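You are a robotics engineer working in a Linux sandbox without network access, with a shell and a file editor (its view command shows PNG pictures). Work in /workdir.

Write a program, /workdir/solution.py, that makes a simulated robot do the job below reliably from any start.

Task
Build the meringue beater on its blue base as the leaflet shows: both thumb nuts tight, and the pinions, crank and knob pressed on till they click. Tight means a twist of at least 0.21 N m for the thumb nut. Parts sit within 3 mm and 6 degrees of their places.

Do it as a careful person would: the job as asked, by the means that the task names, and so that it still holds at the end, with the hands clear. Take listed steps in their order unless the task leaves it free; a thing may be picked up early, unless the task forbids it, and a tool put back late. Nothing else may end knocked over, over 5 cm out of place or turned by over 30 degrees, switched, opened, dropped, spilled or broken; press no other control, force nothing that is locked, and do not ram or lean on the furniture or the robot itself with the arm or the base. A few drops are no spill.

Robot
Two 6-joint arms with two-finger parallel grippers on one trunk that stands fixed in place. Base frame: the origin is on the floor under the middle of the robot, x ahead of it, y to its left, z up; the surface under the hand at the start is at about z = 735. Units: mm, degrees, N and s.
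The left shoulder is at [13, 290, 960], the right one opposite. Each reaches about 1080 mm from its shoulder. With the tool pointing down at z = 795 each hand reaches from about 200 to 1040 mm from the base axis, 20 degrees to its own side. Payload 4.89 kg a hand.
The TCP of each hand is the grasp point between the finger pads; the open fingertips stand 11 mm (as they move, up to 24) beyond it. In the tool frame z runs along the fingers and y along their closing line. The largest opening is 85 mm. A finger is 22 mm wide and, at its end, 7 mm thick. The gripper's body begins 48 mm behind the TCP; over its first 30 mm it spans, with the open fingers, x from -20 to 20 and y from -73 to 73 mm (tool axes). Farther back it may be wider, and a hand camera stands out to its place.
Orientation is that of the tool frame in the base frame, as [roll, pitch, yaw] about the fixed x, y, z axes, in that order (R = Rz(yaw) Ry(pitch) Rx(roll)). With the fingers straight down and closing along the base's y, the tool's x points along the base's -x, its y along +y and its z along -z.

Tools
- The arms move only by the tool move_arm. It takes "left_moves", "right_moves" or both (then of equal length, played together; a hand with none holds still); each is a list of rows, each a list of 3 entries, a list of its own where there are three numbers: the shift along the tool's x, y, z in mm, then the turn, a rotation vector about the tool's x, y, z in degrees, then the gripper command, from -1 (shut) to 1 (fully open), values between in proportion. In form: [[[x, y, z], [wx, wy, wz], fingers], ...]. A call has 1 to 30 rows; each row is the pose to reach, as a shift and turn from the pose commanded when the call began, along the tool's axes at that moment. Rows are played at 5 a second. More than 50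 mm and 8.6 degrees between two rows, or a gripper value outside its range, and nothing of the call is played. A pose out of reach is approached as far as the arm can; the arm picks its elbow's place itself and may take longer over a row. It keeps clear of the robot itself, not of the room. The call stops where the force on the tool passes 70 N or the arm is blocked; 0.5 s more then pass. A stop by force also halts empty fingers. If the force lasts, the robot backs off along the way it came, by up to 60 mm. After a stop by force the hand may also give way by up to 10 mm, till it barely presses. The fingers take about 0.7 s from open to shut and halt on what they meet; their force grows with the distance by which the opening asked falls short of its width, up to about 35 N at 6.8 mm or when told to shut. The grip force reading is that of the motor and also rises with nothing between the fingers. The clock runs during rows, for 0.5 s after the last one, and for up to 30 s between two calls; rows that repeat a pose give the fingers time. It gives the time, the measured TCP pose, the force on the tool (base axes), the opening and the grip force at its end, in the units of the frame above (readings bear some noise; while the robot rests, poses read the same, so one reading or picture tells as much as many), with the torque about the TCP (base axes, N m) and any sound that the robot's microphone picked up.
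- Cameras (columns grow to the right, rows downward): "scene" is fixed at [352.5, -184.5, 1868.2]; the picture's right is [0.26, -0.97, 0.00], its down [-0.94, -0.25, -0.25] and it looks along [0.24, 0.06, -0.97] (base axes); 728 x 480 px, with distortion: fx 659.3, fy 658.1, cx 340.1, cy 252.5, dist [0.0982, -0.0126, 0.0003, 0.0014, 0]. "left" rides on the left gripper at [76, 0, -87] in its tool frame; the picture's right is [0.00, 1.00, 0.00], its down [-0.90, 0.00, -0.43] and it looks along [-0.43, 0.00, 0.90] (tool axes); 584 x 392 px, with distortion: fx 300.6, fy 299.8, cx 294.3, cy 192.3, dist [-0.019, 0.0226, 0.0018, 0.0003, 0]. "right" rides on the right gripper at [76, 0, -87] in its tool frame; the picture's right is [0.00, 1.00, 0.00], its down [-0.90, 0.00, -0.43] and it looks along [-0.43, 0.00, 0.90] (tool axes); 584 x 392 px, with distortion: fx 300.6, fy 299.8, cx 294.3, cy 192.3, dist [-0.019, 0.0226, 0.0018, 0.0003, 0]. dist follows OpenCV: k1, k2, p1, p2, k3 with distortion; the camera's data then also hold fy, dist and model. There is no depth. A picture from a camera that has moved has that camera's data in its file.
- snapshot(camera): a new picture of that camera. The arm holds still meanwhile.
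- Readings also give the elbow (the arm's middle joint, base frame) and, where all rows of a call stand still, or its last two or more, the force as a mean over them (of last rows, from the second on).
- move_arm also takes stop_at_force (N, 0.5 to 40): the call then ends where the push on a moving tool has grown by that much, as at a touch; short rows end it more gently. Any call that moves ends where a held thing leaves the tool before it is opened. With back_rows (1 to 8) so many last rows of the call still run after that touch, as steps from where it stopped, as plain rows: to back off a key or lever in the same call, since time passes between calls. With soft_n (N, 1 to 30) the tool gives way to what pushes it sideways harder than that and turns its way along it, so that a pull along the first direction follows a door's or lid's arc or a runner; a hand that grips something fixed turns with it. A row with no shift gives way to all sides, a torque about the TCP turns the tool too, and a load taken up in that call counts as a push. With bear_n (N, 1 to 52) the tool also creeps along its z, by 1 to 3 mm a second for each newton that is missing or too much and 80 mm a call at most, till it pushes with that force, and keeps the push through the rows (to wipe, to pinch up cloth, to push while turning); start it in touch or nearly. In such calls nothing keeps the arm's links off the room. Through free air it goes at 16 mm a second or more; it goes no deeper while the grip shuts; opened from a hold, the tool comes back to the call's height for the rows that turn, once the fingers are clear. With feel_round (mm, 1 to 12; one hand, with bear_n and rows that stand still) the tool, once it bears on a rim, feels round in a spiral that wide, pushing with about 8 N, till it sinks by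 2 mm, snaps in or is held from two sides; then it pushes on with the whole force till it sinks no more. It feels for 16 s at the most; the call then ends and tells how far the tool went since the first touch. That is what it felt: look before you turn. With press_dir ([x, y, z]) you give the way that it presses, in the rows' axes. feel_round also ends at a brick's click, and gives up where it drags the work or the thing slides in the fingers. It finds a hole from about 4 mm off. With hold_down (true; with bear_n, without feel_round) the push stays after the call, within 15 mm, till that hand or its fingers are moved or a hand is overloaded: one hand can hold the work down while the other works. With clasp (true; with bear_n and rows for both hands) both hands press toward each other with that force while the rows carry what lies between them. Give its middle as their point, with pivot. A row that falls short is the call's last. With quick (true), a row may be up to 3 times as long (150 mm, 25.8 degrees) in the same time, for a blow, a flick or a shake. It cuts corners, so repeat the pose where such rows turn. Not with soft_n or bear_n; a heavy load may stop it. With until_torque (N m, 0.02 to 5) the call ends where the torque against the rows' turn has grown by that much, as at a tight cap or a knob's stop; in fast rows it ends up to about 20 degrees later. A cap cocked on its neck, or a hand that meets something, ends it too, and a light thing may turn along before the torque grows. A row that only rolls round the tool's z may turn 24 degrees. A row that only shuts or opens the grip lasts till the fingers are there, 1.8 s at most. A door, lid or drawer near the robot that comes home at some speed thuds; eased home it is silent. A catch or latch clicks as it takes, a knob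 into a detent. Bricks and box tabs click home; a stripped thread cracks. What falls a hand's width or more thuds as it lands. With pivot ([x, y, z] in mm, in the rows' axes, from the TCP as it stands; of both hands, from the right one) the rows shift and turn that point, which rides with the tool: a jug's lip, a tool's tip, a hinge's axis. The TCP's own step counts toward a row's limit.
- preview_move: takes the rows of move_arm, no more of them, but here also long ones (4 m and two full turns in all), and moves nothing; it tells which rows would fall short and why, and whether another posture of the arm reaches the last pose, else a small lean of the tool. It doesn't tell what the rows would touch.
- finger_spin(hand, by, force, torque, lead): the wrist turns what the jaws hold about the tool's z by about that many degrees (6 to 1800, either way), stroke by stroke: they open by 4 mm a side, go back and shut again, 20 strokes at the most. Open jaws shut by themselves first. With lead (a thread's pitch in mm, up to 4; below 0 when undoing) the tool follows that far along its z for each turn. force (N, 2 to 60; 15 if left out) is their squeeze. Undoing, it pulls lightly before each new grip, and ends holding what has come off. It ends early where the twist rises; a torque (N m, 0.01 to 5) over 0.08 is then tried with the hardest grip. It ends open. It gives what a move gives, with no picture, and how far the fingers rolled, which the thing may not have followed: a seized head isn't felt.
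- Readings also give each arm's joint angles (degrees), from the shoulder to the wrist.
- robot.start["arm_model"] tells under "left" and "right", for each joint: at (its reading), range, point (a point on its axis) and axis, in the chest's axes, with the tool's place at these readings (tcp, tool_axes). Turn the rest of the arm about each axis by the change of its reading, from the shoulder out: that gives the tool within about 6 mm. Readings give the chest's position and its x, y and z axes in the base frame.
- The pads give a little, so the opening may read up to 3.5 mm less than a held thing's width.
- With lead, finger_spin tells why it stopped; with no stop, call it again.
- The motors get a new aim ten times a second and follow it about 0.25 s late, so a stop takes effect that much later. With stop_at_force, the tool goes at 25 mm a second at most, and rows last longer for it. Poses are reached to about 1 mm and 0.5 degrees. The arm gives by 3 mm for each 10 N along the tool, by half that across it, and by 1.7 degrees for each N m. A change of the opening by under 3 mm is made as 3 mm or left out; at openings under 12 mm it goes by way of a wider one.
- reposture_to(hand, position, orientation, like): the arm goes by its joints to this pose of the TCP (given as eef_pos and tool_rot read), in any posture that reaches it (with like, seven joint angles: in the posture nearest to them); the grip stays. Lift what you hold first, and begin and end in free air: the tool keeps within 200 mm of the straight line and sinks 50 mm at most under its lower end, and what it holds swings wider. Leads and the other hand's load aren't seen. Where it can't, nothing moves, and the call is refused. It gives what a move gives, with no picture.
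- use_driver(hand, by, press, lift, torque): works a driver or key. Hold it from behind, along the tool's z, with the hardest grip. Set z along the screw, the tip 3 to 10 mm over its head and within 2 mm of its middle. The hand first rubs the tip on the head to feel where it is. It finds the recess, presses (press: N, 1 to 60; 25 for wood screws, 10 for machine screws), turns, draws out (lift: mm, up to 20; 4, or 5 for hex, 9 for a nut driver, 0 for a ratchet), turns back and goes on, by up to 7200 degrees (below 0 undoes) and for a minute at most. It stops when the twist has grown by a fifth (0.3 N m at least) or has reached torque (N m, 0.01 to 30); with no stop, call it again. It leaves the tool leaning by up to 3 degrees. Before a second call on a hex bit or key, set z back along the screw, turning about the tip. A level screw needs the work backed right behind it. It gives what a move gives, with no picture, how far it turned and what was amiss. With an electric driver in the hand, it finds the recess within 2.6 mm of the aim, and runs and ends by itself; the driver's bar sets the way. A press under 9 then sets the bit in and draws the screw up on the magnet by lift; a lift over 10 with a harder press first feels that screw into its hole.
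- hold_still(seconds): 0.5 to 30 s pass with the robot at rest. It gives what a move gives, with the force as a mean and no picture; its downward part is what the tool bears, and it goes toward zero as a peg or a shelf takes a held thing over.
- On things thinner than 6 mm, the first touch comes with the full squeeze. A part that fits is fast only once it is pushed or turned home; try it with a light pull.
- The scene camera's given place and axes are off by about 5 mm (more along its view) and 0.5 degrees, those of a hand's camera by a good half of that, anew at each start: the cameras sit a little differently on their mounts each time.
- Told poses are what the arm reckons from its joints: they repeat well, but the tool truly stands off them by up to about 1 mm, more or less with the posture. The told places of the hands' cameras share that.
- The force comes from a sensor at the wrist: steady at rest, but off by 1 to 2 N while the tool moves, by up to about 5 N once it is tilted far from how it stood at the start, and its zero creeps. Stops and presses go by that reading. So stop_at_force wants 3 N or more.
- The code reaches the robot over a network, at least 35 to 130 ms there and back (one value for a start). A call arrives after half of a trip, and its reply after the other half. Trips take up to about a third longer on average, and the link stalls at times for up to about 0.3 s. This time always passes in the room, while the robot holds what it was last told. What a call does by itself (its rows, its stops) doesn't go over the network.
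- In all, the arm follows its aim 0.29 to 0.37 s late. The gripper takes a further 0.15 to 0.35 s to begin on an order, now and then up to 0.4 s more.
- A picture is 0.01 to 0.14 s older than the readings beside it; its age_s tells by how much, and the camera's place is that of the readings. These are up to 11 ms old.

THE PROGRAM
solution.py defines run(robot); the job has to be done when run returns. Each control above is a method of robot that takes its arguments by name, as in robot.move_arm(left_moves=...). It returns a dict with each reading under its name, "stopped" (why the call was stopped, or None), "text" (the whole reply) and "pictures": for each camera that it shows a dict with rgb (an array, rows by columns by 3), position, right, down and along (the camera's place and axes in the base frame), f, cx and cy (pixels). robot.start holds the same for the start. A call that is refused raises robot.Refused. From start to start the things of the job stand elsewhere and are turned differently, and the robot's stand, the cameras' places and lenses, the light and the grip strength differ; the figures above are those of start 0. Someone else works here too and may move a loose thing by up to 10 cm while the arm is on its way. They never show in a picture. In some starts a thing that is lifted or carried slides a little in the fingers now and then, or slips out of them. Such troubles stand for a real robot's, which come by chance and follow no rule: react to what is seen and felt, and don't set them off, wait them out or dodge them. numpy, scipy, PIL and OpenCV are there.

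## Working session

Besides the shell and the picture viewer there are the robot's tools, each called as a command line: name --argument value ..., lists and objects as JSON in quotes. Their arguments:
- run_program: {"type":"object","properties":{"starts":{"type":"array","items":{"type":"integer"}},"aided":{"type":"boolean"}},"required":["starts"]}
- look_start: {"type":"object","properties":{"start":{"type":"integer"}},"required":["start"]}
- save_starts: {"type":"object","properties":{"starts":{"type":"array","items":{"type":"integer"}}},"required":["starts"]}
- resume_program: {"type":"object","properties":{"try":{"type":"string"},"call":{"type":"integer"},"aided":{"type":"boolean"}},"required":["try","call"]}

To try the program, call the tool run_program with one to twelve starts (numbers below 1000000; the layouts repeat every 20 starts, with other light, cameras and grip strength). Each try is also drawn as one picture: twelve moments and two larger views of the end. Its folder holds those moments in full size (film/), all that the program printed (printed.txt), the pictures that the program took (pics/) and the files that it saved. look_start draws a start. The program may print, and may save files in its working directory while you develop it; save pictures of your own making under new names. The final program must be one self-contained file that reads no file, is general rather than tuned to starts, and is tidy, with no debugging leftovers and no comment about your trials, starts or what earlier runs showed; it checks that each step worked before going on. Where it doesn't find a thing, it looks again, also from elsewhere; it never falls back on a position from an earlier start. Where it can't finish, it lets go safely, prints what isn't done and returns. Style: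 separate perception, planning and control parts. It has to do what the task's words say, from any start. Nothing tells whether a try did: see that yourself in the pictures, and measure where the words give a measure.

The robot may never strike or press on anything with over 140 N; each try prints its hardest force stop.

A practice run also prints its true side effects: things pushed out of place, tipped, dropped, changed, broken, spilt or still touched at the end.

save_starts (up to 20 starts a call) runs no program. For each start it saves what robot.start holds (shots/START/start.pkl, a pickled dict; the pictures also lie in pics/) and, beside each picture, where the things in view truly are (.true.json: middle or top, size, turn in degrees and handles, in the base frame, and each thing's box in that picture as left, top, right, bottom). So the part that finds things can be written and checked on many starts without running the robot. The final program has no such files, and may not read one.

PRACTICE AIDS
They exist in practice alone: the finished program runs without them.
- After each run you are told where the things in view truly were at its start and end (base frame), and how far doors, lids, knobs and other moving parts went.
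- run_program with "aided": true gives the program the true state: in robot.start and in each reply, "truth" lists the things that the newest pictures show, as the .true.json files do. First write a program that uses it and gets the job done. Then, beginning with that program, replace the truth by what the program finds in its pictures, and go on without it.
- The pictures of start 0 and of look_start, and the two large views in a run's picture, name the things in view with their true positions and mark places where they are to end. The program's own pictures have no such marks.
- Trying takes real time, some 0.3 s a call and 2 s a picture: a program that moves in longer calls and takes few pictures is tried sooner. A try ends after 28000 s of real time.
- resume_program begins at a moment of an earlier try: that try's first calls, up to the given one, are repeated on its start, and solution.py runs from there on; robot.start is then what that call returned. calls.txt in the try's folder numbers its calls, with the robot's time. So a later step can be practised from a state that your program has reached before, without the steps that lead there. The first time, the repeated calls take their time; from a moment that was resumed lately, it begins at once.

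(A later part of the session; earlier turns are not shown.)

View /workdir/runs/033_start271/film.png

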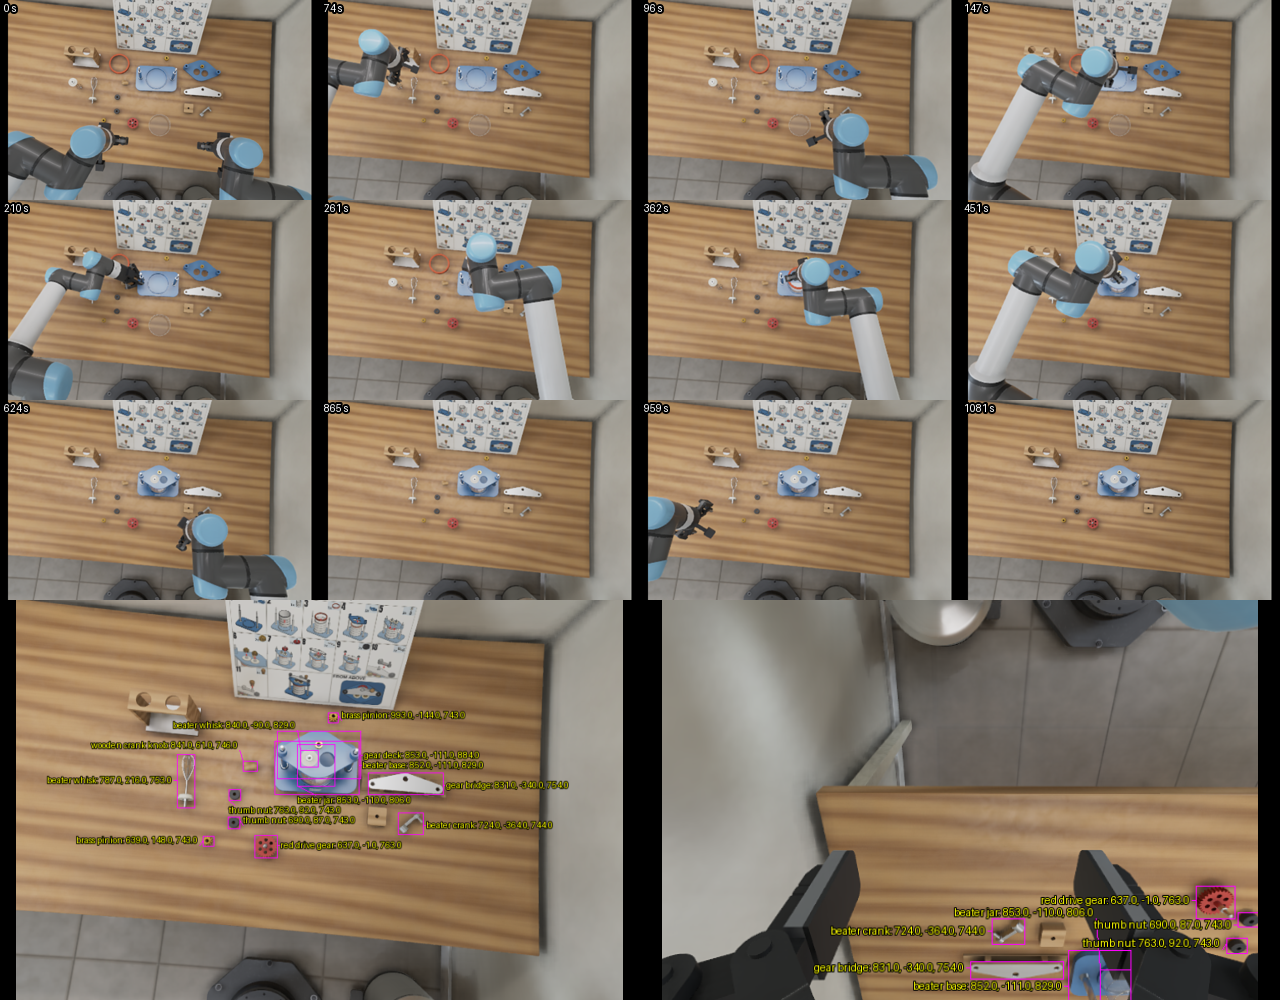

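View /workdir/runs/033_start265/film.png

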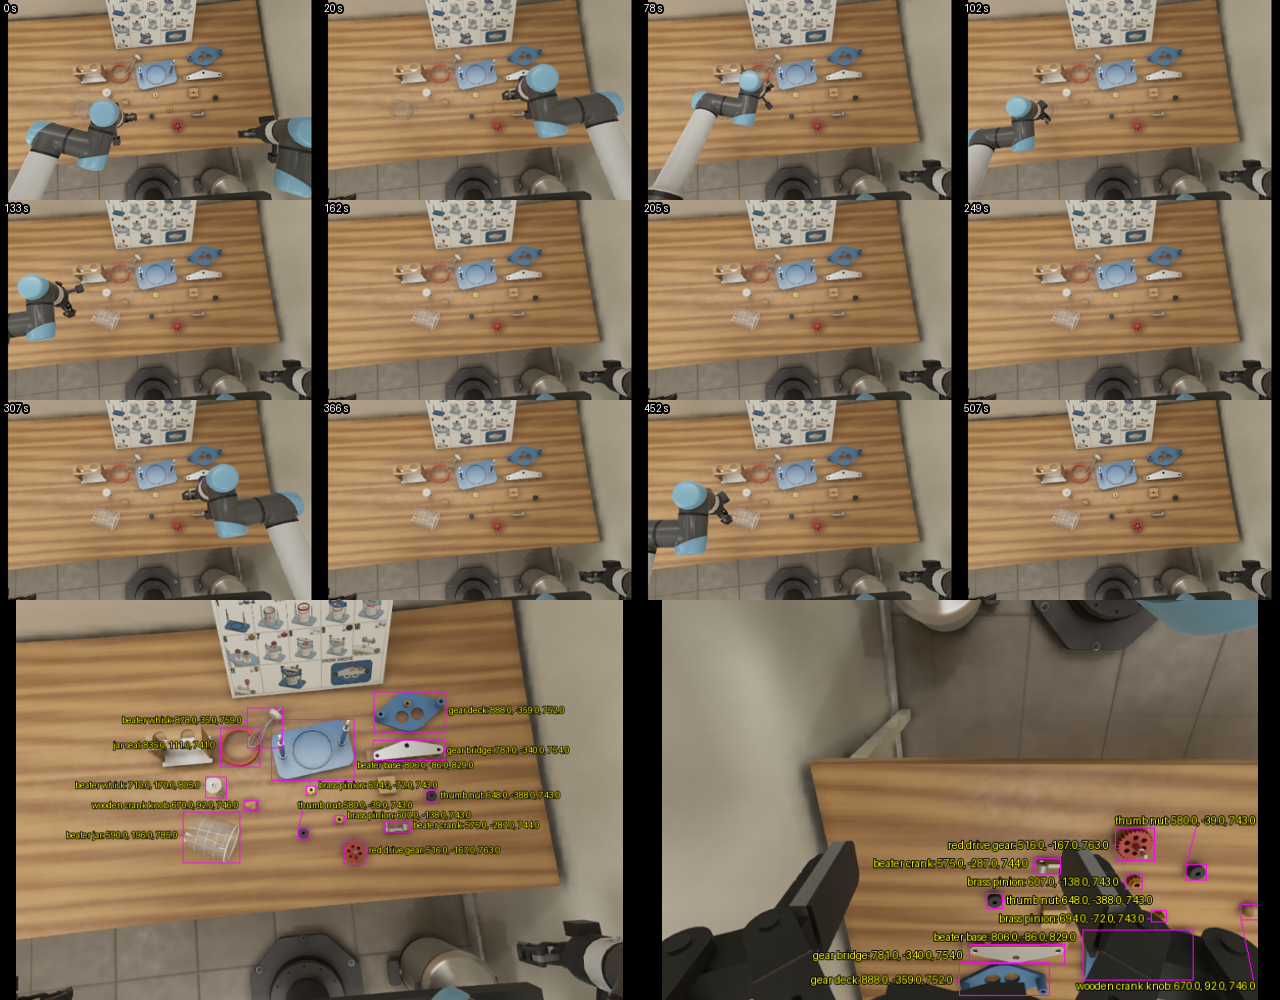

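```bash
cd /workdir && head -c 1200 runs/033_start271/calls.txt; echo; cat runs/033_start271/pics/003_left.json; echo; cat src/35_survey.py
```

```text
1 2.5 s move_arm
2 4.8 s move_arm
3 4.8 s snapshot
4 7.1 s move_arm
5 7.2 s snapshot
6 9.3 s move_arm
7 9.3 s snapshot
8 13.6 s move_arm
9 14.7 s move_arm
10 15.5 s move_arm
11 17.6 s move_arm
12 17.6 s snapshot
13 19.9 s move_arm
14 20.0 s snapshot
15 22.1 s move_arm
16 22.1 s snapshot
17 48.1 s move_arm
18 48.1 s snapshot
19 52.4 s move_arm
20 52.4 s snapshot
21 66.8 s move_arm
22 70.7 s move_arm
23 70.7 s snapshot
24 74.1 s move_arm
25 74.2 s snapshot
26 78.7 s move_arm
27 79.7 s move_arm
28 80.6 s move_arm
29 80.7 s snapshot
30 83.0 s move_arm
31 83.0 s snapshot
32 85.1 s move_arm
33 85.2 s snapshot
34 89.4 s move_arm
35 90.4 s move_arm
36 91.3 s move_arm
37 93.9 s move_arm
38 93.9 s snapshot
39 96.2 s move_arm
40 97.3 s move_arm
41 98.2 s move_arm
42 98.2 s snapshot
43 100.3 s move_arm
44 100.4 s snapshot
45 108.0 s move_arm
46 108.0 s snapshot
47 112.3 s move_arm
48 112.3 s snapshot
49 118.2 s move_arm
50 119.3 s move_arm
51 120.1 s move_arm
52 124.5 s move_arm
53 125.6 s move_arm
54 126.5 s move_arm
55 126.5 s snapshot
56 132.2 s move_arm
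57 132.2 s snapshot
58 138.2 s move_arm
59 139.3 s move_arm
60 140.1 s move_arm
61 140.2 s snapshot
62 144.2 s move_arm
63 144.2 s snapsho
{"position": [274.0, 230.4, 1146.5], "right": [0.0024, 1.0, 0.0003], "down": [0.9018, -0.0023, 0.432], "along": [0.432, -0.0008, -0.9018], "f": 300.6, "cx": 294.3, "cy": 192.3, "fy": 299.8, "dist": [-0.019, 0.0226, 0.0018, 0.0003, 0], "model": "radial", "age_s": 0.027}
# ----------------------------------------------------------------------------
# Perception, part 2: finding the bench and the things on it
# ----------------------------------------------------------------------------

CELL = 2.0
WHOLE_AREA = np.array([(200.0, -760.0), (1300.0, 760.0)])


def ramp(values, low, high):
    return np.clip((values - low) / (high - low), 0, 1)


@lru_cache(maxsize=8)
def colour_layers(picture):
    """How much each pixel has of each colour, judged against the colour of the bench's wood."""
    red, green, blue = np.moveaxis(np.log(picture.image + 6) - wood_colour(picture), 2, 0)
    cool, fresh = blue - red - 0.16 * ramp(green, 0.25, 0.6), green - red     # sunlit wood looks paler
    blueness = ramp(cool, 0.55, 0.8)
    return {'blue': blueness, 'red': ramp(-fresh, 0.17, 0.3), 'yellow': ramp(fresh - 0.45 * cool, 0.07, 0.15),
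            'grey': ramp(cool, 0.2, 0.38) * (1 - blueness), 'foreign': ramp(cool, 0.15, 0.3),
            'glass': picture.ridges / (picture.ridges + 10), 'wood': green, 'rough': green}


def wood_colour(picture):
    """The log colour of the bench in a picture: the median of its warmer pixels."""
    pixels = np.log(picture.image[::3, ::3][picture.unmasked[::3, ::3] > 0] + 6)
    cool, fresh = pixels[:, 2] - pixels[:, 0], pixels[:, 1] - pixels[:, 0]
    warm = (cool < -0.33) & (fresh > -0.45) & (np.abs(fresh - 0.42 * cool) < 0.1)
    return np.median(pixels[warm], axis=0) if warm.sum() > 300 else np.median(pixels, axis=0) + (0.2, 0, -0.3)


def colours_at(pictures, colour, points, bodies):
    """How much of a colour the pictures show at those of the points that they see."""
    return np.concatenate([picture.sample(colour_layers(picture)[colour], picture.project(points)[None])[0]
                           [picture.visible(points, bodies)] for picture in pictures])


def colour_share(kind, T, pictures, others):
    """How much of the visible skin of a thing at T shows its colour; 1 for kinds that have no clear one."""
    if kind.colour in ('glass', 'rough'):
        return 1.0
    return np.mean([0, *colours_at(pictures, kind.colour, apply(T, kind.shape.skin), [Body(kind, T), *others])])


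def likeness(kind, T, pictures, others):
    """The same, but by the colour that shows least where a kind has marks of several."""
    found = [colours_at(pictures, colour, apply(T, points), [Body(kind, T), *others])
             for colour, points in kind.marks.items()]
    return min([values.mean() for values in found if len(values) > 5] or [colour_share(kind, T, pictures, others)])


def cover(picture, points):
    """The pixels within the convex outline of points, with a narrow margin."""
    local = (points - picture.eye) @ picture.camera[:3, :3]
    local, data = local[local[:, 2] > 20], picture.data
    mask = np.zeros((picture.height, picture.width), np.uint8)
    if len(local) > 2:
        pixels = local[:, :2] / local[:, 2:] * (data['f'], data['fy']) + (data['cx'], data['cy'])
        outline = cv2.convexHull(np.round(pixels).astype(np.int32))
        cv2.polylines(cv2.fillConvexPoly(mask, outline, 1), [outline], True, 1, 3)
    return mask > 0


class Overview:
    """Pictures laid together on level planes over an area of the bench. Rows run along y."""

    def __init__(self, pictures, low, high):
        self.pictures, self.corner = pictures, np.array(low, float)
        self.blocks = np.ceil((high - self.corner) / (4 * CELL)).astype(int)
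        self.layers = [colour_layers(picture) for picture in pictures]
        self.heights = [np.where(picture.unmasked > 0, -100, 1000).astype(np.float32) for picture in pictures]

    def point(self, row, column):
        return self.corner + CELL * (np.array([column, row]) + 0.5)

    def confine(self, bench):
        """Leaves out the pixels that show what lies beyond the bench."""
        x, y = np.meshgrid(*np.linspace(bench.low + 15, bench.high - 15, 60).T)
        for picture, heights in zip(self.pictures, self.heights):
            heights[~cover(picture, np.c_[x.ravel(), y.ravel(), np.full(x.size, BENCH_Z)])] = 1000

    def hide(self, body):
        """Notes how high a known body stands at the pixels that show it."""
        for (picture, heights), lump in product(zip(self.pictures, self.heights), body.kind.shape.lumps):
            if body.kind is not JAR:
                points = apply(body.pose, lump)
                pixels = cover(picture, points)
                heights[pixels] = np.maximum(heights[pixels], points[:, 2].max() - BENCH_Z)

    def plane(self, colour, level, backdrop=0.0):
        """The mean of a colour over the pictures at a height, and where any picture shows that plane.
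        What shows against known things taller than the backdrop does not count."""
        x, y = np.meshgrid(*(self.corner[i] + 4 * CELL * (np.arange(self.blocks[i]) + 0.5) for i in (0, 1)))
        points = np.dstack([x, y, np.full_like(x, BENCH_Z + level)])
        tallest = 200 if level > backdrop + 60 else backdrop        # high planes pass in front of most things
        total, weights = 0.0, 1e-6
        for picture, layers, heights in zip(self.pictures, self.layers, self.heights):
            sight = picture.eye - points
            worth = (400 / norm(sight)) ** 2 * unit(sight)[..., 2].clip(0, 1) ** 2
            worth *= sight @ picture.camera[:3, 2] < 0
            pixels, worth = (cv2.resize(grid.astype(np.float32), None, fx=4, fy=4)
                             for grid in (picture.project(points), worth))
            behind = picture.sample(heights, pixels, cv2.INTER_NEAREST)
            free = picture.contains(pixels) & (behind < tallest)
            values = picture.sample(layers[colour], pixels)
            if colour == 'wood':
                values = off_grain(values)
            elif colour == 'rough':
                values, free = against_grain(values), cv2.erode(free.astype(np.uint8), np.ones((5, 3), np.uint8))
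            total, weights = total + worth * free * values, weights + worth * free
        return (total / weights).astype(np.float32), weights > 0.02

    def colour_at(self, colour, points):
        """How well the pictures that have a table of points in view agree that they are of a colour."""
        total, count = 0.4 * np.log(0.05), 0.4
        for picture, layers, heights in zip(self.pictures, self.layers, self.heights):
            pixels = picture.project(points)
            behind = picture.sample(heights, pixels, cv2.INTER_NEAREST)
            free = picture.contains(pixels) & (BENCH_Z + behind < points[..., 2] + 3)
            total, count = total + free * np.log(0.08 + picture.sample(layers[colour], pixels)), count + free
        return np.exp(total / count)


def off_grain(brightness):
    """How far the brightness departs from that of the wood's grain, which runs down the columns."""
    coarse = cv2.resize(brightness, None, fx=1, fy=0.25, interpolation=cv2.INTER_AREA)
    grain = cv2.resize(median_filter(coarse, size=(15, 1)), brightness.shape[::-1])
    return np.clip((brightness - grain) / 0.2, -1, 1)


def against_grain(brightness):
    """How much the brightness changes along the wood's grain."""
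    return ramp(np.abs(cv2.Sobel(brightness, cv2.CV_32F, 0, 1)) / (8 * CELL), 0.004, 0.02)


@dataclass
class Bench:
    """The corners of the bench's top. Walls may stand at its sides and its back."""
    low: np.ndarray
    high: np.ndarray

    def to_edge(self, points):
        return np.minimum(points[..., :2] - self.low, self.high - points[..., :2]).min(-1)

    def to_walls(self, points):
        return np.minimum(points[..., 1] - self.low[1], (self.high - points[..., :2]).min(-1)) + 8


def find_bench(overview):
    foreign, seen = overview.plane('foreign', 0)
    wood = seen & (foreign < 0.5)
    limits = []
    for axis in (0, 1):
        kept = wood.sum(axis) > 0.2 * seen.sum(axis)
        runs, _ = label(kept)
        inside = np.flatnonzero(runs == np.bincount(runs, wood.sum(axis) * kept).argmax())
        limits.append(inside[[0, -1]])
    return Bench(*(overview.point(row, column) for column, row in zip(*limits)))


@lru_cache(maxsize=None)
def stencil(kind, rest):
    """Weights that add up the colour on a resting thing and take off the colour round it."""
    halo = 9.0 if kind.colour == 'rough' else 0.0
    reach = norm(apply(rest.pose, kind.shape.skin)[:, :2]).max() + halo + 12
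    span = np.arange(-int(reach / CELL), int(reach / CELL) + 1) * CELL
    x, y = np.meshgrid(span, span)
    body = Body(kind, rest.pose)
    gap = np.min([body.distance(np.c_[x.ravel(), y.ravel(), np.full(x.size, rest.level + dz)], 1.0)
                  for dz in np.linspace(-2, rest.depth, 3 + int(rest.depth / 4))], 0)
    apart = cv2.distanceTransform((gap >= 0.4).reshape(x.shape).astype(np.uint8), cv2.DIST_L2, 5) * CELL
    inside, around = apart <= halo / 2, (apart > halo + 2.5) & (apart < halo + 9)
    return (inside / inside.sum() - around / around.sum()).astype(np.float32)


def candidates(overview, kind, rest, count):
    """Poses at which the colours suggest a thing that rests in the given way, with their scores."""
    plane, _ = overview.plane(kind.colour, rest.level, rest.backdrop)
    weights = stencil(kind, rest)
    middle = (len(weights) - 1) / 2
    step = np.clip(np.degrees(3.5 / middle), 4, 20)
    turns = np.arange(0, rest.period, step) if rest.period > 60 else [0]
    best, angle = np.full((2, *plane.shape), -1, np.float32), np.zeros((2, *plane.shape))
    for degrees in turns:
        turned = cv2.warpAffine(weights, cv2.getRotationMatrix2D((middle, middle), -degrees, 1), weights.shape)
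        score, half = cv2.filter2D(plane, -1, turned, borderType=cv2.BORDER_REPLICATE), int(degrees >= 180)
        angle[half][score > best[half]] = degrees
        best[half] = np.maximum(best[half], score)
    found, apart = [], max(9, int(middle / 2.5))
    for _ in range(count):
        half, row, column = np.unravel_index(best.argmax(), best.shape)
        T = shift(*overview.point(row, column), BENCH_Z) @ turn(z=angle[half, row, column]) @ rest.pose
        found.append((float(best.max()), T))
        best[half, max(row - apart, 0):row + apart + 1, max(column - apart, 0):column + apart + 1] = -1
    return found


def nearest_pictures(pictures, body, others, count=3):
    """The pictures that show most of a body."""
    skin = apply(body.pose, body.kind.shape.skin[::len(body.kind.shape.skin) // 40 + 1])
    worth = np.array([picture.visible(skin, others).mean() / norm(picture.eye - body.middle) for picture in pictures])
    return [pictures[i] for i in np.argsort(-worth)[:count] if worth[i] > 0.25 * worth.max()]


def resting_freedom(kind, T):
    """How far a thing that rests on the bench may be off a pose. A lying whisk may be propped up."""
    return np.array([4, 4, 1, 3, 3, 6] if kind is WHISK and tilt(T) > 20 else [4, 4, 0.15, 0.1, 0.1, 6])


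def settle(kind, T, pictures, others, radius=6.0, turns=(0,), spins=(0,)):
    """The pose near T at which a thing on the bench best fits the pictures, and its support."""
    fits = []
    for guess in search(kind, T, pictures, others, radius, turns, spins, keep=2):
        fitted = fit([Body(kind, guess)], pictures, resting_freedom(kind, T), others) @ guess
        fits.append((support(kind, fitted, pictures, others), fitted))
    return max(fits, key=lambda result: result[0])


def overlaps(body, others):
    """Whether a body would lie in another one, not just on it, or under the leaning leaflet."""
    body = Body(body.kind, shift(z=2.5) @ body.pose)
    for other in others:
        if other.kind is LEAFLET and other.distance(body.middle + np.outer(np.arange(0, 270, 10), UP)).min() < 14:
            return True
        for a, b in ((body, other), (other, body)):
            if (b.distance(apply(a.pose, a.kind.shape.skin), 0) < 0.5).mean() > 0.12:
                return True
    return False


def doubts(kind, rest):
    """How far off its colours may place a resting thing: a radius, level turns, and spins about its axis."""
    if kind.colour == 'rough':
        return 10, np.arange(0, rest.period or 1, 20), (0,)
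    if rest.period <= 60:
        return 6, np.arange(0, rest.period or 1, 4), (0,)
    if kind is GEAR:
        return 8, np.arange(-40, 41, 8), np.arange(0, 60, 4)
    if kind in (PINION, NUT):
        return 6, np.arange(0, 360, 15), np.arange(0, kind.rests[0].period or 1, 8)
    span = np.degrees(16 / (len(stencil(kind, rest)) * CELL))
    return 6, np.linspace(-span, span, 5), (0,)


def detect(overview, kind, others):
    """Scores and poses of things of this kind that the pictures may show, the best first."""
    rough = [(score, T, rest) for rest in kind.rests for score, T in candidates(overview, kind, rest, 6)]
    rough = sorted((item for item in rough if not overlaps(Body(kind, item[1]), others)), key=lambda item: -item[0])
    found = []
    for score, T, rest in rough[:8]:
        pictures = nearest_pictures(overview.pictures, Body(kind, T), others)
        if not pictures or score < 0.5 * rough[0][0] and sum(total > kind.sure for total, _ in found) >= kind.count:
            continue
        backing, T = settle(kind, T, pictures, others, *doubts(kind, rest))
        found.append((score + backing, T))
    return sorted(found, key=lambda item: -item[0])


def front_evidence(base, pictures, others):
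    """Above zero where the white FRONT label shows on the base's -y side, below zero on the other."""
    x, y = (grid.ravel() for grid in np.meshgrid(np.arange(-36, 36.1, 1.5), np.arange(58, 62.6, 1.5)))
    evidence = 0.0
    for side in (-1, 1):
        points, contrasts = apply(base.pose, np.c_[x, side * y, np.full(len(x), 15.0)]), []
        for picture in pictures:
            seen = picture.visible(points, [base] + others)
            red = np.log(picture.sample(picture.image, picture.project(points)[None])[0, :, 0] + 6)
            text, plain = red[seen & (np.abs(x) < 14)], red[seen & (np.abs(x) > 21)]
            if min(len(text), len(plain)) > 30:
                contrasts.append(text.mean() - np.median(plain))
        evidence -= side * (np.median(contrasts) - 0.12 if contrasts else 0)
    return evidence
```

```bash
cd /workdir && cat src/36_fallen.py src/37_scene.py
```

```text
# ----------------------------------------------------------------------------
# Perception, part 3: finding a part that has fallen
# ----------------------------------------------------------------------------


def coloured_points(overview, kind, others):
    """Points of the space over an overview, outside the known bodies, that show a kind's colour."""
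    spans = [np.arange(0, length, 5.0) for length in (*(4 * CELL * overview.blocks), 200)]
    points = np.stack(np.meshgrid(*spans), -1).reshape(len(spans[1]), -1, 3) + (*overview.corner, BENCH_Z + 3)
    points = points[overview.colour_at(kind.colour, points) > 0.4]
    for other in others:
        points = points[other.distance(points, 2) > 2]
    return points


def coloured_poses(overview, kind, points):
    """Distinct poses, the best first, in which a thing's skin shows its colour; climbed to from random ones."""
    random, shape = np.random.default_rng(0), kind.shape
    skin = shape.skin[random.permutation(len(shape.skin))[:70]] - shape.middle

    def scores(turns, middles):
        placed = middles[:, None] + skin @ turns.transpose(0, 2, 1)
        return (overview.colour_at(kind.colour, placed) - (placed[..., 2] < BENCH_Z - 2)).mean(1)

    turns = Rotation.from_quat(random.normal(size=(6000, 4))).as_matrix()
    middles = random.choice(points, 6000) - (turns @ random.choice(skin, 6000)[..., None])[..., 0]
    best = np.argsort(-scores(turns, middles))[:120]
    for stride in shape.size * np.geomspace(0.12, 0.015, 9):
        steps = random.normal(size=(2, 120, 30, 3)) * (np.arange(30) > 0)[:, None] * stride
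        turns = Rotation.from_rotvec(steps[0].reshape(-1, 3) * 2.5 / shape.size).as_matrix() @ turns[best].repeat(30, 0)
        middles = middles[best].repeat(30, 0) + steps[1].reshape(-1, 3) / 2
        found = scores(turns, middles)
        best = found.reshape(120, 30).argmax(1) + 30 * np.arange(120)
    poses, axes = [], slice(2 if kind.round else 0, 3)
    for index in sorted(best, key=lambda index: -found[index]):
        T = pose(middles[index], turns[index])
        if all(norm((T - kept)[:3, 3]) > shape.size / 4 or np.abs((T - kept)[:3, axes]).max() > 0.2 for kept in poses):
            poses.append(T)
    return [T @ shift(*-shape.middle) for T in poses]


def slanted(kind, T):
    """A pose, and those near it in which the thing lies aslant, with one side on something else."""
    low, high = kind.shape.bounds
    x, y = np.degrees(np.arcsin(np.minimum(15 / (high - low)[1::-1], 0.4)))
    floor = apply(T, kind.shape.skin)[:, 2].min()
    floor = floor if floor > BENCH_Z + 2 * PLATE_Z else BENCH_Z
    poses = [T @ about(kind.shape.middle, turn(*angles)) for angles in ((x, 0), (-x, 0), (0, y), (0, -y))]
    return [T] + [shift(z=floor - apply(guess, kind.shape.skin)[:, 2].min()) @ guess for guess in poses]


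def fit_freely(kind, T, pictures, others):
    """The support and the pose near T that fit the pictures best. The support is docked for the freedom of
    the fit, the more so the smaller the thing is, and where nothing is known to hold it up."""
    T = search(kind, T, pictures, others, 6)[0]
    T = fit([Body(kind, T)], pictures, np.array([4, 4, 5, 5, 5, 6]), others, (6, 4, 3, 2, 1.5, 1.5)) @ T
    skin = apply(T, kind.shape.skin)
    held_up = any(other.distance(skin, 3).min() < 2.5 for other in others)
    impossible = skin[:, 2].min() < BENCH_Z - 2 or overlaps(Body(kind, T), others)
    return support(kind, T, pictures, others) - (3 if held_up else 10) / kind.shape.size - impossible, T


def best_fit(kind, fits, pictures, others):
    """Of supports and poses, the likeness, support and pose that edges and colours bear out best."""
    return max(((likeness(kind, T, pictures, others), backing, T) for backing, T in fits),
               key=lambda option: option[0] / 2 + option[1])


def detect_anyhow(overview, kind, others):
    """The score and pose of a thing of this kind in any pose at all, if its edges clearly bear that out."""
    points = coloured_points(overview, kind, others)
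    guesses = [(T, nearest_pictures(overview.pictures, Body(kind, T), others))
               for T in (coloured_poses(overview, kind, points)[:12] if len(points) else ())]
    fits = [fit_freely(kind, T, pictures, others) for T, pictures in guesses if len(pictures) > 1]
    colour, backing, T = best_fit(kind, fits, overview.pictures, others) if fits else (0, 0, None)
    return [(colour + backing, T)] if backing > 0.38 else []


def borne(body, others):
    """Whether a body rests on the bench, or on or by a part of the beater."""
    floor = apply(body.pose, body.kind.shape.skin)[:, 2].min()
    under = np.array([[*body.middle[:2], floor - 3]])
    return floor < BENCH_Z + 2 or any(other.distance(under)[0] < body.kind.shape.size / 4
                                      for other in others if other.built_in)


def detect_landed(overview, kind, others):
    """Scores and poses of things that lie any way up on the bench or the beater, flat or aslant."""
    rough = [(score, Body(kind, T), rest) for rest in kind.landings for score, T in candidates(overview, kind, rest, 4)]
    rough = [item for item in rough if borne(item[1], others)]
    found = []
    while rough and len(found) < 4:
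        score, first, _ = max(rough, key=lambda item: item[0])
        here = [item for item in rough if norm(item[1].middle - first.middle) < 10 + kind.shape.size / 3]
        rough = [item for item in rough if item not in here and item[0] > 0.25 * score]
        pictures = nearest_pictures(overview.pictures, first, others)
        if pictures:
            fits = [settle(kind, body.pose, pictures, others, *doubts(kind, rest))
                    for _, body, rest in sorted(here, key=lambda item: -item[0])[:9]]
            fits = sorted(fits, key=lambda option: option[0] + likeness(kind, option[1], pictures, others) / 2)[-2:]
            fits += [fit_freely(kind, guess, pictures, others) for _, T in fits for guess in slanted(kind, T)]
            colour, backing, T = best_fit(kind, fits, pictures, others)
            backing = min(backing, support(kind, T, nearest_pictures(overview.pictures, Body(kind, T), others), others))
            found.append((min(score + 0.2 * bool(kind.marks), colour + 0.2, 6 * backing) + backing, T))
    return found


def detect_fallen(overview, kind, others):
    """Scores and poses, the best first, of things of a kind that has fallen."""
    found = [(score, T) for score, T in detect_landed(overview, kind, others) if not overlaps(Body(kind, T), others)]
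    if kind.colour not in ('glass', 'rough') and all(score < kind.sure + 0.2 for score, _ in found):
        found += detect_anyhow(overview, kind, others)
    return sorted(found, key=lambda item: -item[0])
# ----------------------------------------------------------------------------
# Perception, part 4: keeping track of where everything is
# ----------------------------------------------------------------------------

SEARCH_ORDER = (LEAFLET, BASE, DECK, RACK, SEAL, GEAR, BRIDGE, JAR, NUT, PINION, WHISK, CRANK, BLOCK, KNOB)
MOVED_BY = 110.0            # someone may move a thing this far


class Scene:
    """What is believed about the bench and the things on it."""

    def __init__(self):
        self.bench = Bench(*WHOLE_AREA)
        self.bodies = []
        self.built = {}             # the body that fills each step so far
        self.beater_lost = False
        self.floor = BENCH_Z        # the height that the arms stay above
        self.shunned = []           # tool poses at which something has just gone wrong
        self.fallen = set()         # the kinds of which a part has fallen

    def all(self, kind):
        return [body for body in self.bodies if body.kind is kind]

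    def lacks(self, kind):
        return len(self.all(kind)) < kind.count

    def others(self, body):
        carrier = BRIDGE_REST if body.kind is BRIDGE else None
        return [other for other in self.bodies if other is not body and other.kind is not carrier]

    @property
    def base(self):
        return self.all(BASE)[0]

    @property
    def beater(self):
        return [self.base, *self.built.values()]

    def unknown_height(self):
        """The height of the tallest thing that has not been found."""
        return max([kind.shape.bounds[1][2] for kind in (BASE, JAR, WHISK, RACK) if self.lacks(kind)] + [0])

    def put(self, body, T):
        """Notes that a body has been seen on the bench at T."""
        body.pose, body.built_in = T, body.kind is BASE
        if body not in self.bodies:
            self.bodies.append(body)
        if body.kind is BRIDGE and T[2, 3] > BENCH_Z + 10 and BRIDGE not in self.fallen:
            self.bodies = [other for other in self.bodies if other.kind is not BRIDGE_REST]
            self.bodies.append(Body(BRIDGE_REST, T @ shift(z=-16)))

    def drop(self, body):
        """Notes that a body has fallen, with a first guess at its pose."""
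        rest = max(body.kind.rests, key=lambda rest: rest.pose[2, :3] @ body.pose[2, :3])
        self.fallen.add(body.kind)
        self.put(body, shift(*body.middle[:2], BENCH_Z) @ rest.pose)

    def forget(self, body):
        if body.loose:
            self.bodies.remove(body)

    def build_in(self, step, body):
        body.built_in, self.built[step.name] = True, body

    def take_out(self, step):
        self.built.pop(step.name).built_in = False

    def move_beater(self, motion):
        for body in self.beater:
            body.pose = motion @ body.pose

    def seat(self, step):
        """The pose that a step's part has in the beater as it stands."""
        T = self.base.pose @ shift(*step.seat)
        if step.host:
            T[:2, 3] = apply(self.built[step.host].pose, np.subtract(step.seat, STEP_NAMED[step.host].seat))[:2]
        return T

    def overview(self, pictures, low, high, known):
        """The pictures laid over an area, with the known bodies left out."""
        low = np.clip(low, self.bench.low, self.bench.high - MOVED_BY)
        overview = Overview(pictures, low, np.clip(high, low + MOVED_BY, self.bench.high))
        if not self.lacks(LEAFLET):
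            overview.confine(self.bench)
        for body in known:
            overview.hide(body)
        return overview

    def detect(self, overview, kind, others):
        return (detect_fallen if kind in self.fallen else detect)(overview, kind, others)


def find_near(scene, body, pictures, others):
    """The pose at which the pictures show a body on the bench near its last place, or None."""
    for reach in body.kind.shape.size / 2 + np.array([MOVED_BY, 30]):
        overview = scene.overview(pictures, body.middle[:2] - reach, body.middle[:2] + reach, others)
        for score, T in scene.detect(overview, body.kind, others):
            if score >= body.kind.leniency * body.kind.sure and not overlaps(Body(body.kind, T), others):
                return T
    return None


def refit_loose(scene, body, picture, earlier):
    """The small motion that brings a loose body onto a new picture, or None if it is not there."""
    kind, others = body.kind, scene.others(body)
    motion = fit([body], [picture] + earlier, resting_freedom(kind, body.pose), others)
    T = motion @ body.pose
    T = fit([Body(kind, T)], [picture], np.array([0.5, 0.5, 0.5, 0.1, 0.1, 0.5]), others, (3, 2, 1.5)) @ T
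    return motion if support(kind, T, [picture], others) > support(kind, body.pose, earlier, others) / 2 else None


def track_beater(scene, pictures, enough=0.3):
    """Fits the beater to the pictures. Returns whether enough of its edges show that it is there."""
    base = scene.base
    scene.move_beater(shift(*base.pose[:2, 3], BENCH_Z) @ turn(z=heading(base.pose)) @ inverse(base.pose))
    loose = [body for body in scene.bodies if body not in scene.beater]
    firm = [body for body in scene.beater if body.kind in (BASE, DECK, BRIDGE)]
    rest = [body for body in scene.bodies if body not in firm]
    motion = fit(firm, pictures, np.array([2, 2, 0.6, 0.05, 0.05, 1.5]), rest, reaches=(6, 4, 3, 2, 1.5, 1.5))
    moved = [Body(body.kind, motion @ body.pose) for body in scene.beater]
    backing = max(support(body.kind, body.pose, pictures, [b for b in moved if b is not body] + loose)
                  for body in moved if body.kind in (BASE, DECK, BRIDGE, NUT))
    if backing >= enough:
        scene.move_beater(motion)
    return backing >= enough


def find_beater(scene, pictures):
    """Finds the beater anew after it has been moved. Returns whether that worked."""
    base = scene.base
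    loose = [body for body in scene.bodies if body not in scene.beater]
    reach = MOVED_BY + base.kind.shape.size / 2
    overview = scene.overview(pictures, base.middle[:2] - reach, base.middle[:2] + reach, loose)
    for _, T in detect(overview, BASE, loose)[:3]:
        turned = heading(T) - heading(base.pose)
        motion = T @ turn(z=wrap(turned, 180) - turned) @ inverse(base.pose)
        scene.move_beater(motion)
        if track_beater(scene, pictures, 0.4):
            return True
        scene.move_beater(inverse(motion))
    return False


def refit_built(scene, body, pictures, freedom):
    """The pose that the pictures give for a part in the beater."""
    others, T = scene.others(body), body.pose
    centre = apply(T, (0, 0, 118 if body.kind is WHISK else body.kind.shape.middle[2]))
    if body.kind.round and body.kind.rests[0].period:
        T = search(body.kind, T, pictures, others, 1.5, np.arange(0, body.kind.rests[0].period, 3))[0]
    return fit([Body(body.kind, T)], pictures, freedom, others, centre=centre) @ T


def refit_host(scene, step, pictures):
    """Fits the part on which a step's part is centred, taking it to stand level on its own seat."""
    body = scene.built[step.host]
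    body.pose = shift(*body.pose[:2, 3], scene.seat(STEP_NAMED[step.host])[2, 3]) @ turn(z=heading(body.pose))
    if body.kind is CRANK and len(pictures) > 1:
        body.pose = search(CRANK, body.pose, pictures, scene.others(body), 1.5, spins=np.arange(0, 360, 3))[0]
    body.pose = refit_built(scene, body, pictures, np.array([1, 1, 0.3, 0.3, 0.3, 6 if body.kind is CRANK else 0.5]))


def find_seat(scene, step, pictures):
    """Brings the beater, and in it the place for a step's part, up to date. Returns whether it is there."""
    before = scene.seat(step)
    if not track_beater(scene, pictures):
        return False
    if step.host and step.name not in scene.built:
        refit_host(scene, step, pictures)
    change, sight = (scene.seat(step) - before)[:3, 3], unit(before[:3, 3] - pictures[0].eye)
    if len(pictures) == 1 and sight[2] > -0.7 and norm(change) < 4:     # one flat view tells little about distance
        scene.move_beater(shift(*(-(change @ sight) * sight)))
    return True


def shows_built(scene, step, pictures):
    """Whether the pictures show a step's part on the beater. Where they do, its pose is brought up to date."""
    body = scene.built[step.name]
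    before, body.pose = body.pose, refit_built(scene, body, pictures, np.array([1, 1, 2, 1, 1, 2]))
    others = scene.others(body)
    if min(support(body.kind, body.pose, pictures, others), colour_share(body.kind, body.pose, pictures, others)) > 0.2:
        return True
    body.pose = before
    return False


def sits_well(scene, step, slack):
    """Whether a step's part is in its place, at most `slack` too high."""
    T = scene.built[step.name].pose
    x, y, z = (T - scene.seat(step))[:3, 3]
    return np.hypot(x, y) < 4 and -4.5 < z < slack and tilt(T) < 6


def seen_in_hand(picture, kind, held, grip_point):
    """The pose in the tool frame of a held part. It changes only where the picture clearly shows
    that the part has slid or swung between the pads."""
    T, across = picture.tool @ held, picture.tool[:3, 1]
    centre, down = apply(T, grip_point), -unit(UP - across * across[2])
    slides = np.array([a * down + b * np.cross(down, across) for a in np.arange(-3, 10.1, 0.5) for b in range(-5, 6)])
    far = [shift(*(way * down)) @ T for way in (12, 18)]
    swung = [about(centre, turn(*(angle * across))) @ T for angle in (-20, -14, -9, -5, 5, 9, 14, 20)]
    options = [(support(kind, T, [picture]) + 0.08, T)]
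    for poses, play, doubt in (([T], (0.05, 0.01), 0), (far, (1.0, 0.5), 0.08), (swung, (0.05, 1.5), 0.15)):
        guesses = []
        for guess in poses:
            scores = edge_scores(picture, kind, guess, (), slides, 0.8, 300)[0] - 0.01 * norm(slides)
            guesses.append((scores.max(), shift(*slides[scores.argmax()]) @ guess))
        guess = max(guesses, key=lambda option: option[0])[1]
        fitted = fit([Body(kind, guess)], [picture], np.array([0.8, 0.2, 0.8, *play, 0.05]),
                     reaches=(3, 2, 1.5, 1.5), axes=picture.tool[:3, :3], centre=centre) @ guess
        if apply(inverse(picture.tool) @ fitted, kind.shape.skin)[:, 2].min() < fingertip(picture.opening):
            options.append((support(kind, fitted, [picture]) - doubt, fitted))
    return inverse(picture.tool) @ max(options, key=lambda option: option[0])[1]
```

```bash
cd /workdir && cat src/45_moves.py
```

```text
# ----------------------------------------------------------------------------
# Planning, part 2: which hand takes a part how, and where it is set down between
# ----------------------------------------------------------------------------

REGRIP_COST = 7.0
AWKWARD = 8.0               # the cost of a stance with hardly any room or reach to spare


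@dataclass(eq=False)
class Spot:
    """A pose for a part, and the height from which it is lowered there."""
    pose: np.ndarray
    rise: float = 20.0
    seat: bool = False
    risk: float = 0.0
    settled: np.ndarray = None      # the pose that it falls into, where that is another one


@dataclass(eq=False)
class Move:
    """One carry of a part."""
    cost: float
    body: Body
    arm: Arm
    grip: Grip
    pick: np.ndarray
    spot: Spot


def cheapest(moves):
    return min((move for move in moves if move and np.isfinite(move.cost)), key=lambda move: move.cost, default=None)


def stance(scene, arm, body, spot, grip, ignore=()):
    """The cost and the tool pose of the best way to hold a part at a spot, or (inf, None)."""
    spins = np.arange(0, 360, 15) if body.kind.round or grip.width == 0 else (0,)
    tools = np.array([spot.pose @ turn(z=spin) for spin in spins]) @ inverse(grip.held)
    lifted = [shift(z=spot.rise * t) @ tools for t in (0.5, 1)]
    usable = arm.reaches(arm.coordinates(tools)) & arm.reaches(arm.coordinates(lifted[1])) & (tools[:, 2, 2] < -0.4)
    tools, lifted = tools[usable], [poses[usable] for poses in lifted]
    if not len(tools):
        return np.inf, None
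    ignore = [body, *ignore]
    ways = [(tools @ shift(z=-back), grip.opening) for back in (STRAIGHT / 2, STRAIGHT)]
    ways += [(arm.nearest(tools @ shift(z=-back)), grip.opening) for back in (2 * STRAIGHT, BACK_OFF)]
    ways += [(tools @ shift(z=fingertip(grip.width) - fingertip(grip.opening)), grip.opening), (tools, grip.width)]
    ways += [(poses, grip.width) for poses in lifted]
    found = np.array([gaps(scene, arm, poses, opening, ignore) for poses, opening in ways])
    things, bench = found[:, 0].min(0), found[:, 1].min(0)
    costs = (arm.effort(arm.coordinates(lifted[1])) + np.degrees(np.arccos(-tools[:, 2, 2].clip(-1, 1))) / 25
             + 8 * np.maximum(1 - things / 14, 0) ** 2 + np.maximum(1 - things / FAR, 0) + distrust(scene, tools))
    costs[(things < 0.5) | (bench < 0.7)] = np.inf
    if not np.isfinite(costs).any():
        return np.inf, None
    return costs.min() + spot.seat * grip.lean / 12, tools[costs.argmin()]


def lifts_freely(scene, body, ignore=()):
    """Whether no loose part lies on a body, or stands where it would be brushed on the way up."""
    heights = np.r_[6, 12, np.arange(20, 150, 8)]
    points = spread(np.array([shift(z=height) for height in heights]), load_balls(body.kind, body.pose))
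    others = [b for b in scene.bodies if b is not body and b not in ignore and b.loose]
    return (gaps_to(others, points, np.zeros(points.shape[1])) > np.where(heights < 20, 0, 4)).all()


def free_places(scene, body, count=3):
    """Roomy points of the bench, within easy reach of both hands and apart from each other."""
    grid = np.array([(x, y, BENCH_Z) for x in np.arange(360, 900, 20.0) for y in np.arange(-420, 421, 20.0)])
    columns = grid[:, None] + np.outer([4, 12, 20, 50, 120], UP)
    room = scene.bench.to_edge(grid) - 30
    for other in scene.bodies:
        if other is not body:
            room = np.minimum(room, other.distance(columns.reshape(-1, 3)).reshape(len(grid), -1).min(1))
    low, high = body.kind.shape.bounds
    room = room - (high - low)[:2].max() / 2
    merit = np.where(room > 25, np.minimum(room, 90) - 0.12 * norm(grid[:, :2] - (560, 0)), -np.inf)
    places = []
    while len(places) < count and np.isfinite(merit.max()):
        places.append(grid[merit.argmax()])
        merit[norm(grid - places[-1]) < 150] = -np.inf
    return places


def bench_spots(scene, body):
    """Where and how a part could be set down to be taken anew."""
    spots, shape = [], body.kind.shape
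    tumbles = body.kind.tumbles if body.kind in scene.fallen else []
    rests = [rest for rest in body.kind.rests + tumbles if rest.risk is not None]
    for place, rest, angle in product(free_places(scene, body), rests, (0, 90, 180, 270)):
        for tip in rest.tips:
            if angle and body.kind.round and tilt(rest.pose) + abs(tip) < 10:
                continue
            settled = shift(*place) @ turn(z=angle) @ rest.pose
            raised = shift(z=-apply(turn(x=tip), shape.skin)[:, 2].min()) @ turn(x=tip)
            spots.append(Spot(settled @ raised, risk=rest.risk, settled=settled if tip else None))
    return spots


def next_move(scene, arms, body, seat, aside=False, ignore=()):
    """The first carry of the cheapest series that brings a part to its seat, or None.
    With `aside`, that first carry ends on the bench."""
    if not lifts_freely(scene, body, ignore):
        return None
    kind, here = body.kind, Spot(body.pose)
    holds = list(product(arms, kind.grips + (kind.turning if kind in scene.fallen else [])))

    def table(spot):
        return np.array([np.inf if spot.seat and grip not in kind.grips
                         else stance(scene, arm, body, spot, grip, ignore)[0] + grip.risk / 2 for arm, grip in holds])

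    if table(here).min() > AWKWARD:
        holds += [(arm, form) for arm, grip in product(arms, kind.grips + kind.turning) for form in grip.cramped()
                  if np.isfinite(stance(scene, arm, body, here, form, ignore)[0])]
    picks = table(here)
    if not np.isfinite(picks).any():
        return None
    spots, tables, onward = [seat], [table(seat)], np.zeros(1)
    if aside or (picks + tables[0]).min() > REGRIP_COST + 4:
        spots += bench_spots(scene, body)
        tables += [table(spot) for spot in spots[1:]]
        leaving = [t if spot.settled is None else table(Spot(spot.settled)) for t, spot in zip(tables, spots)]
        carries = (np.array(leaving)[:, None] + np.array(tables)).min(2)
        carries += np.array([REGRIP_COST + spot.risk for spot in spots])[:, None]
        onward = np.r_[0, np.full(len(spots) - 1, 1000.0 if aside else np.inf)]
        for _ in range(3):
            onward = np.minimum(onward, (carries + onward).min(1))
        if aside:
            onward[0] = np.inf
    costs = picks + np.array(tables) + onward[:, None]
    if not np.isfinite(costs).any():
        return None
    spot, hold = np.unravel_index(costs.argmin(), costs.shape)
    arm, grip = holds[hold]
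    return Move(costs.min(), body, arm, grip, stance(scene, arm, body, here, grip, ignore)[1], spots[spot])


def blocker(scene, arms, body, seat):
    """The loose part that has to be moved before this one can be brought to its seat, or None."""
    near = [other for other in scene.bodies if other is not body and other.loose]
    near.sort(key=lambda other: other.distance(apply(body.pose, body.kind.shape.skin)).min())
    for count in range(1, 4):
        if next_move(scene, arms, body, seat, ignore=near[:count]):
            return near[count - 1]
    return None


def move_aside(scene, arms, body):
    """A carry that takes a part to a free place on the bench, or None."""
    step = next(step for step in STEPS if step.kind is body.kind)
    return next_move(scene, arms, body, Spot(scene.base.pose @ shift(*step.seat), step.rise, seat=True), aside=True)


def plan_drag(scene, arms, body):
    """A slide of a flat part, under the shut fingertips, to a place with room round it; or None."""
    others, moves = [other for other in scene.bodies if other is not body], []
    for arm in arms if body.kind.drag else ():
        cost, tool = stance(scene, arm, body, Spot(body.pose), body.kind.drag)
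        for distance, angle in product((30, 50, 80, 120), range(0, 360, 20)) if tool is not None else ():
            path = np.array([shift(*apply(turn(z=angle), (way, 0, 0))) for way in np.linspace(0, distance, 13)])
            points = spread(path, load_balls(body.kind, body.pose))
            free = gaps_to(others, points, np.zeros(points.shape[1]))
            if (free.min() > min(free[0], 3) - 0.5 and free[-1] > 15 and scene.bench.to_edge(points).min() > 30
                    and gaps(scene, arm, path @ tool, 0, [body])[0].min() > 1):
                moves.append(Move(cost + distance / 20 - min(free[-1], 40) / 5, body, arm, body.kind.drag, tool,
                                  Spot(path[-1] @ body.pose, rise=0)))
    return cheapest(moves)


def plan_step(scene, arms, step):
    """The next carry toward a step of the leaflet, or None."""
    seat = Spot(scene.seat(step), step.rise, seat=True)
    parts = [body for body in scene.all(step.kind) if body.loose]
    blockers = filter(None, (blocker(scene, arms, body, seat) for body in parts))
    return (cheapest(next_move(scene, arms, body, seat) for body in parts)
            or cheapest(move_aside(scene, arms, body) for body in blockers)
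            or cheapest(plan_drag(scene, arms, body) for body in parts))


def hemmed_in(scene, arms):
    """The parts that would be hard to take once the beater has grown beside them."""
    result = []
    for body in scene.bodies:
        turns = [index for index, step in enumerate(STEPS) if step.kind is body.kind]
        if turns and norm((body.middle - scene.base.middle)[:2]) < 220:
            later = copy(scene)
            later.bodies = [other for other in scene.bodies if not other.loose]
            later.bodies += [Body(step.kind, scene.base.pose @ shift(*step.seat)) for step in STEPS[:turns[-1]]]
            if all(stance(later, arm, body, Spot(body.pose), grip)[0] > AWKWARD
                   for arm, grip in product(arms, body.kind.grips)):
                result.append(body)
    return result


def out_of_reach(arms, base):
    """How far the base's pose puts the farthest press or turn beyond the reach of an upright hand."""
    tools = np.array([base @ shift(*step.seat) @ shift(z=step.rise + 2) @ inverse(grip.held)
                      for step in STEPS for grip in (step.press, step.screw) if grip])
    return np.min([norm(arm.coordinates(tools)[:, 1:3]) - arm.STRETCH for arm in arms], axis=0).max()


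def tow_goal(scene, arms):
    """The nearest pose of the base in which all of the beater is within reach."""
    for distance, angle in product(range(4, 150, 2), (0, 15, -15, 30, -30, 45, -45)):
        goal = shift(*apply(turn(z=angle), (-distance, 0, 0))) @ scene.base.pose
        if out_of_reach(arms, goal) < -4:
            break
    return goal


def plan_tow(scene, arms, goal):
    """A pull on the post that is farthest from its place at the goal, or on the leading one; or None."""
    base, moves = scene.base, []
    for arm, grip in product(arms, BASE.grips):
        post, tool = apply(base.pose, grip.point), base.pose @ inverse(grip.held)
        way = (apply(goal, grip.point) - post) * (1, 1, 0)
        spot = Spot(shift(*way) @ base.pose, rise=0)
        if norm(way) > 3.5 and gaps(scene, arm, tool[None], grip.opening)[0] > 2:
            cost = sum(stance(scene, arm, base, end, grip, scene.beater)[0] for end in (Spot(base.pose), spot))
            merit = norm(way) + 0.1 * (post - base.middle) @ unit(way) + 8 * abs(tool[:3, 1] @ unit(way))
            moves.append(Move(cost - merit, base, arm, grip, tool, spot))
    return cheapest(moves)


def plan_hold(scene, arms, step, choice):
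    """The best of the given grips on a part that is on the beater, with its arm and tool pose; or None."""
    body, moves = scene.built[step.name], []
    spot = Spot(shift(*body.pose[:3, 3]) @ turn(z=heading(body.pose)), rise=5, seat=True)
    for arm, grip in product(arms, choice):
        cost, tool = stance(scene, arm, body, spot, grip, [scene.built.get(step.host)])
        moves.append(Move(cost + grip.risk, body, arm, grip, tool, spot))
    return cheapest(moves)
```

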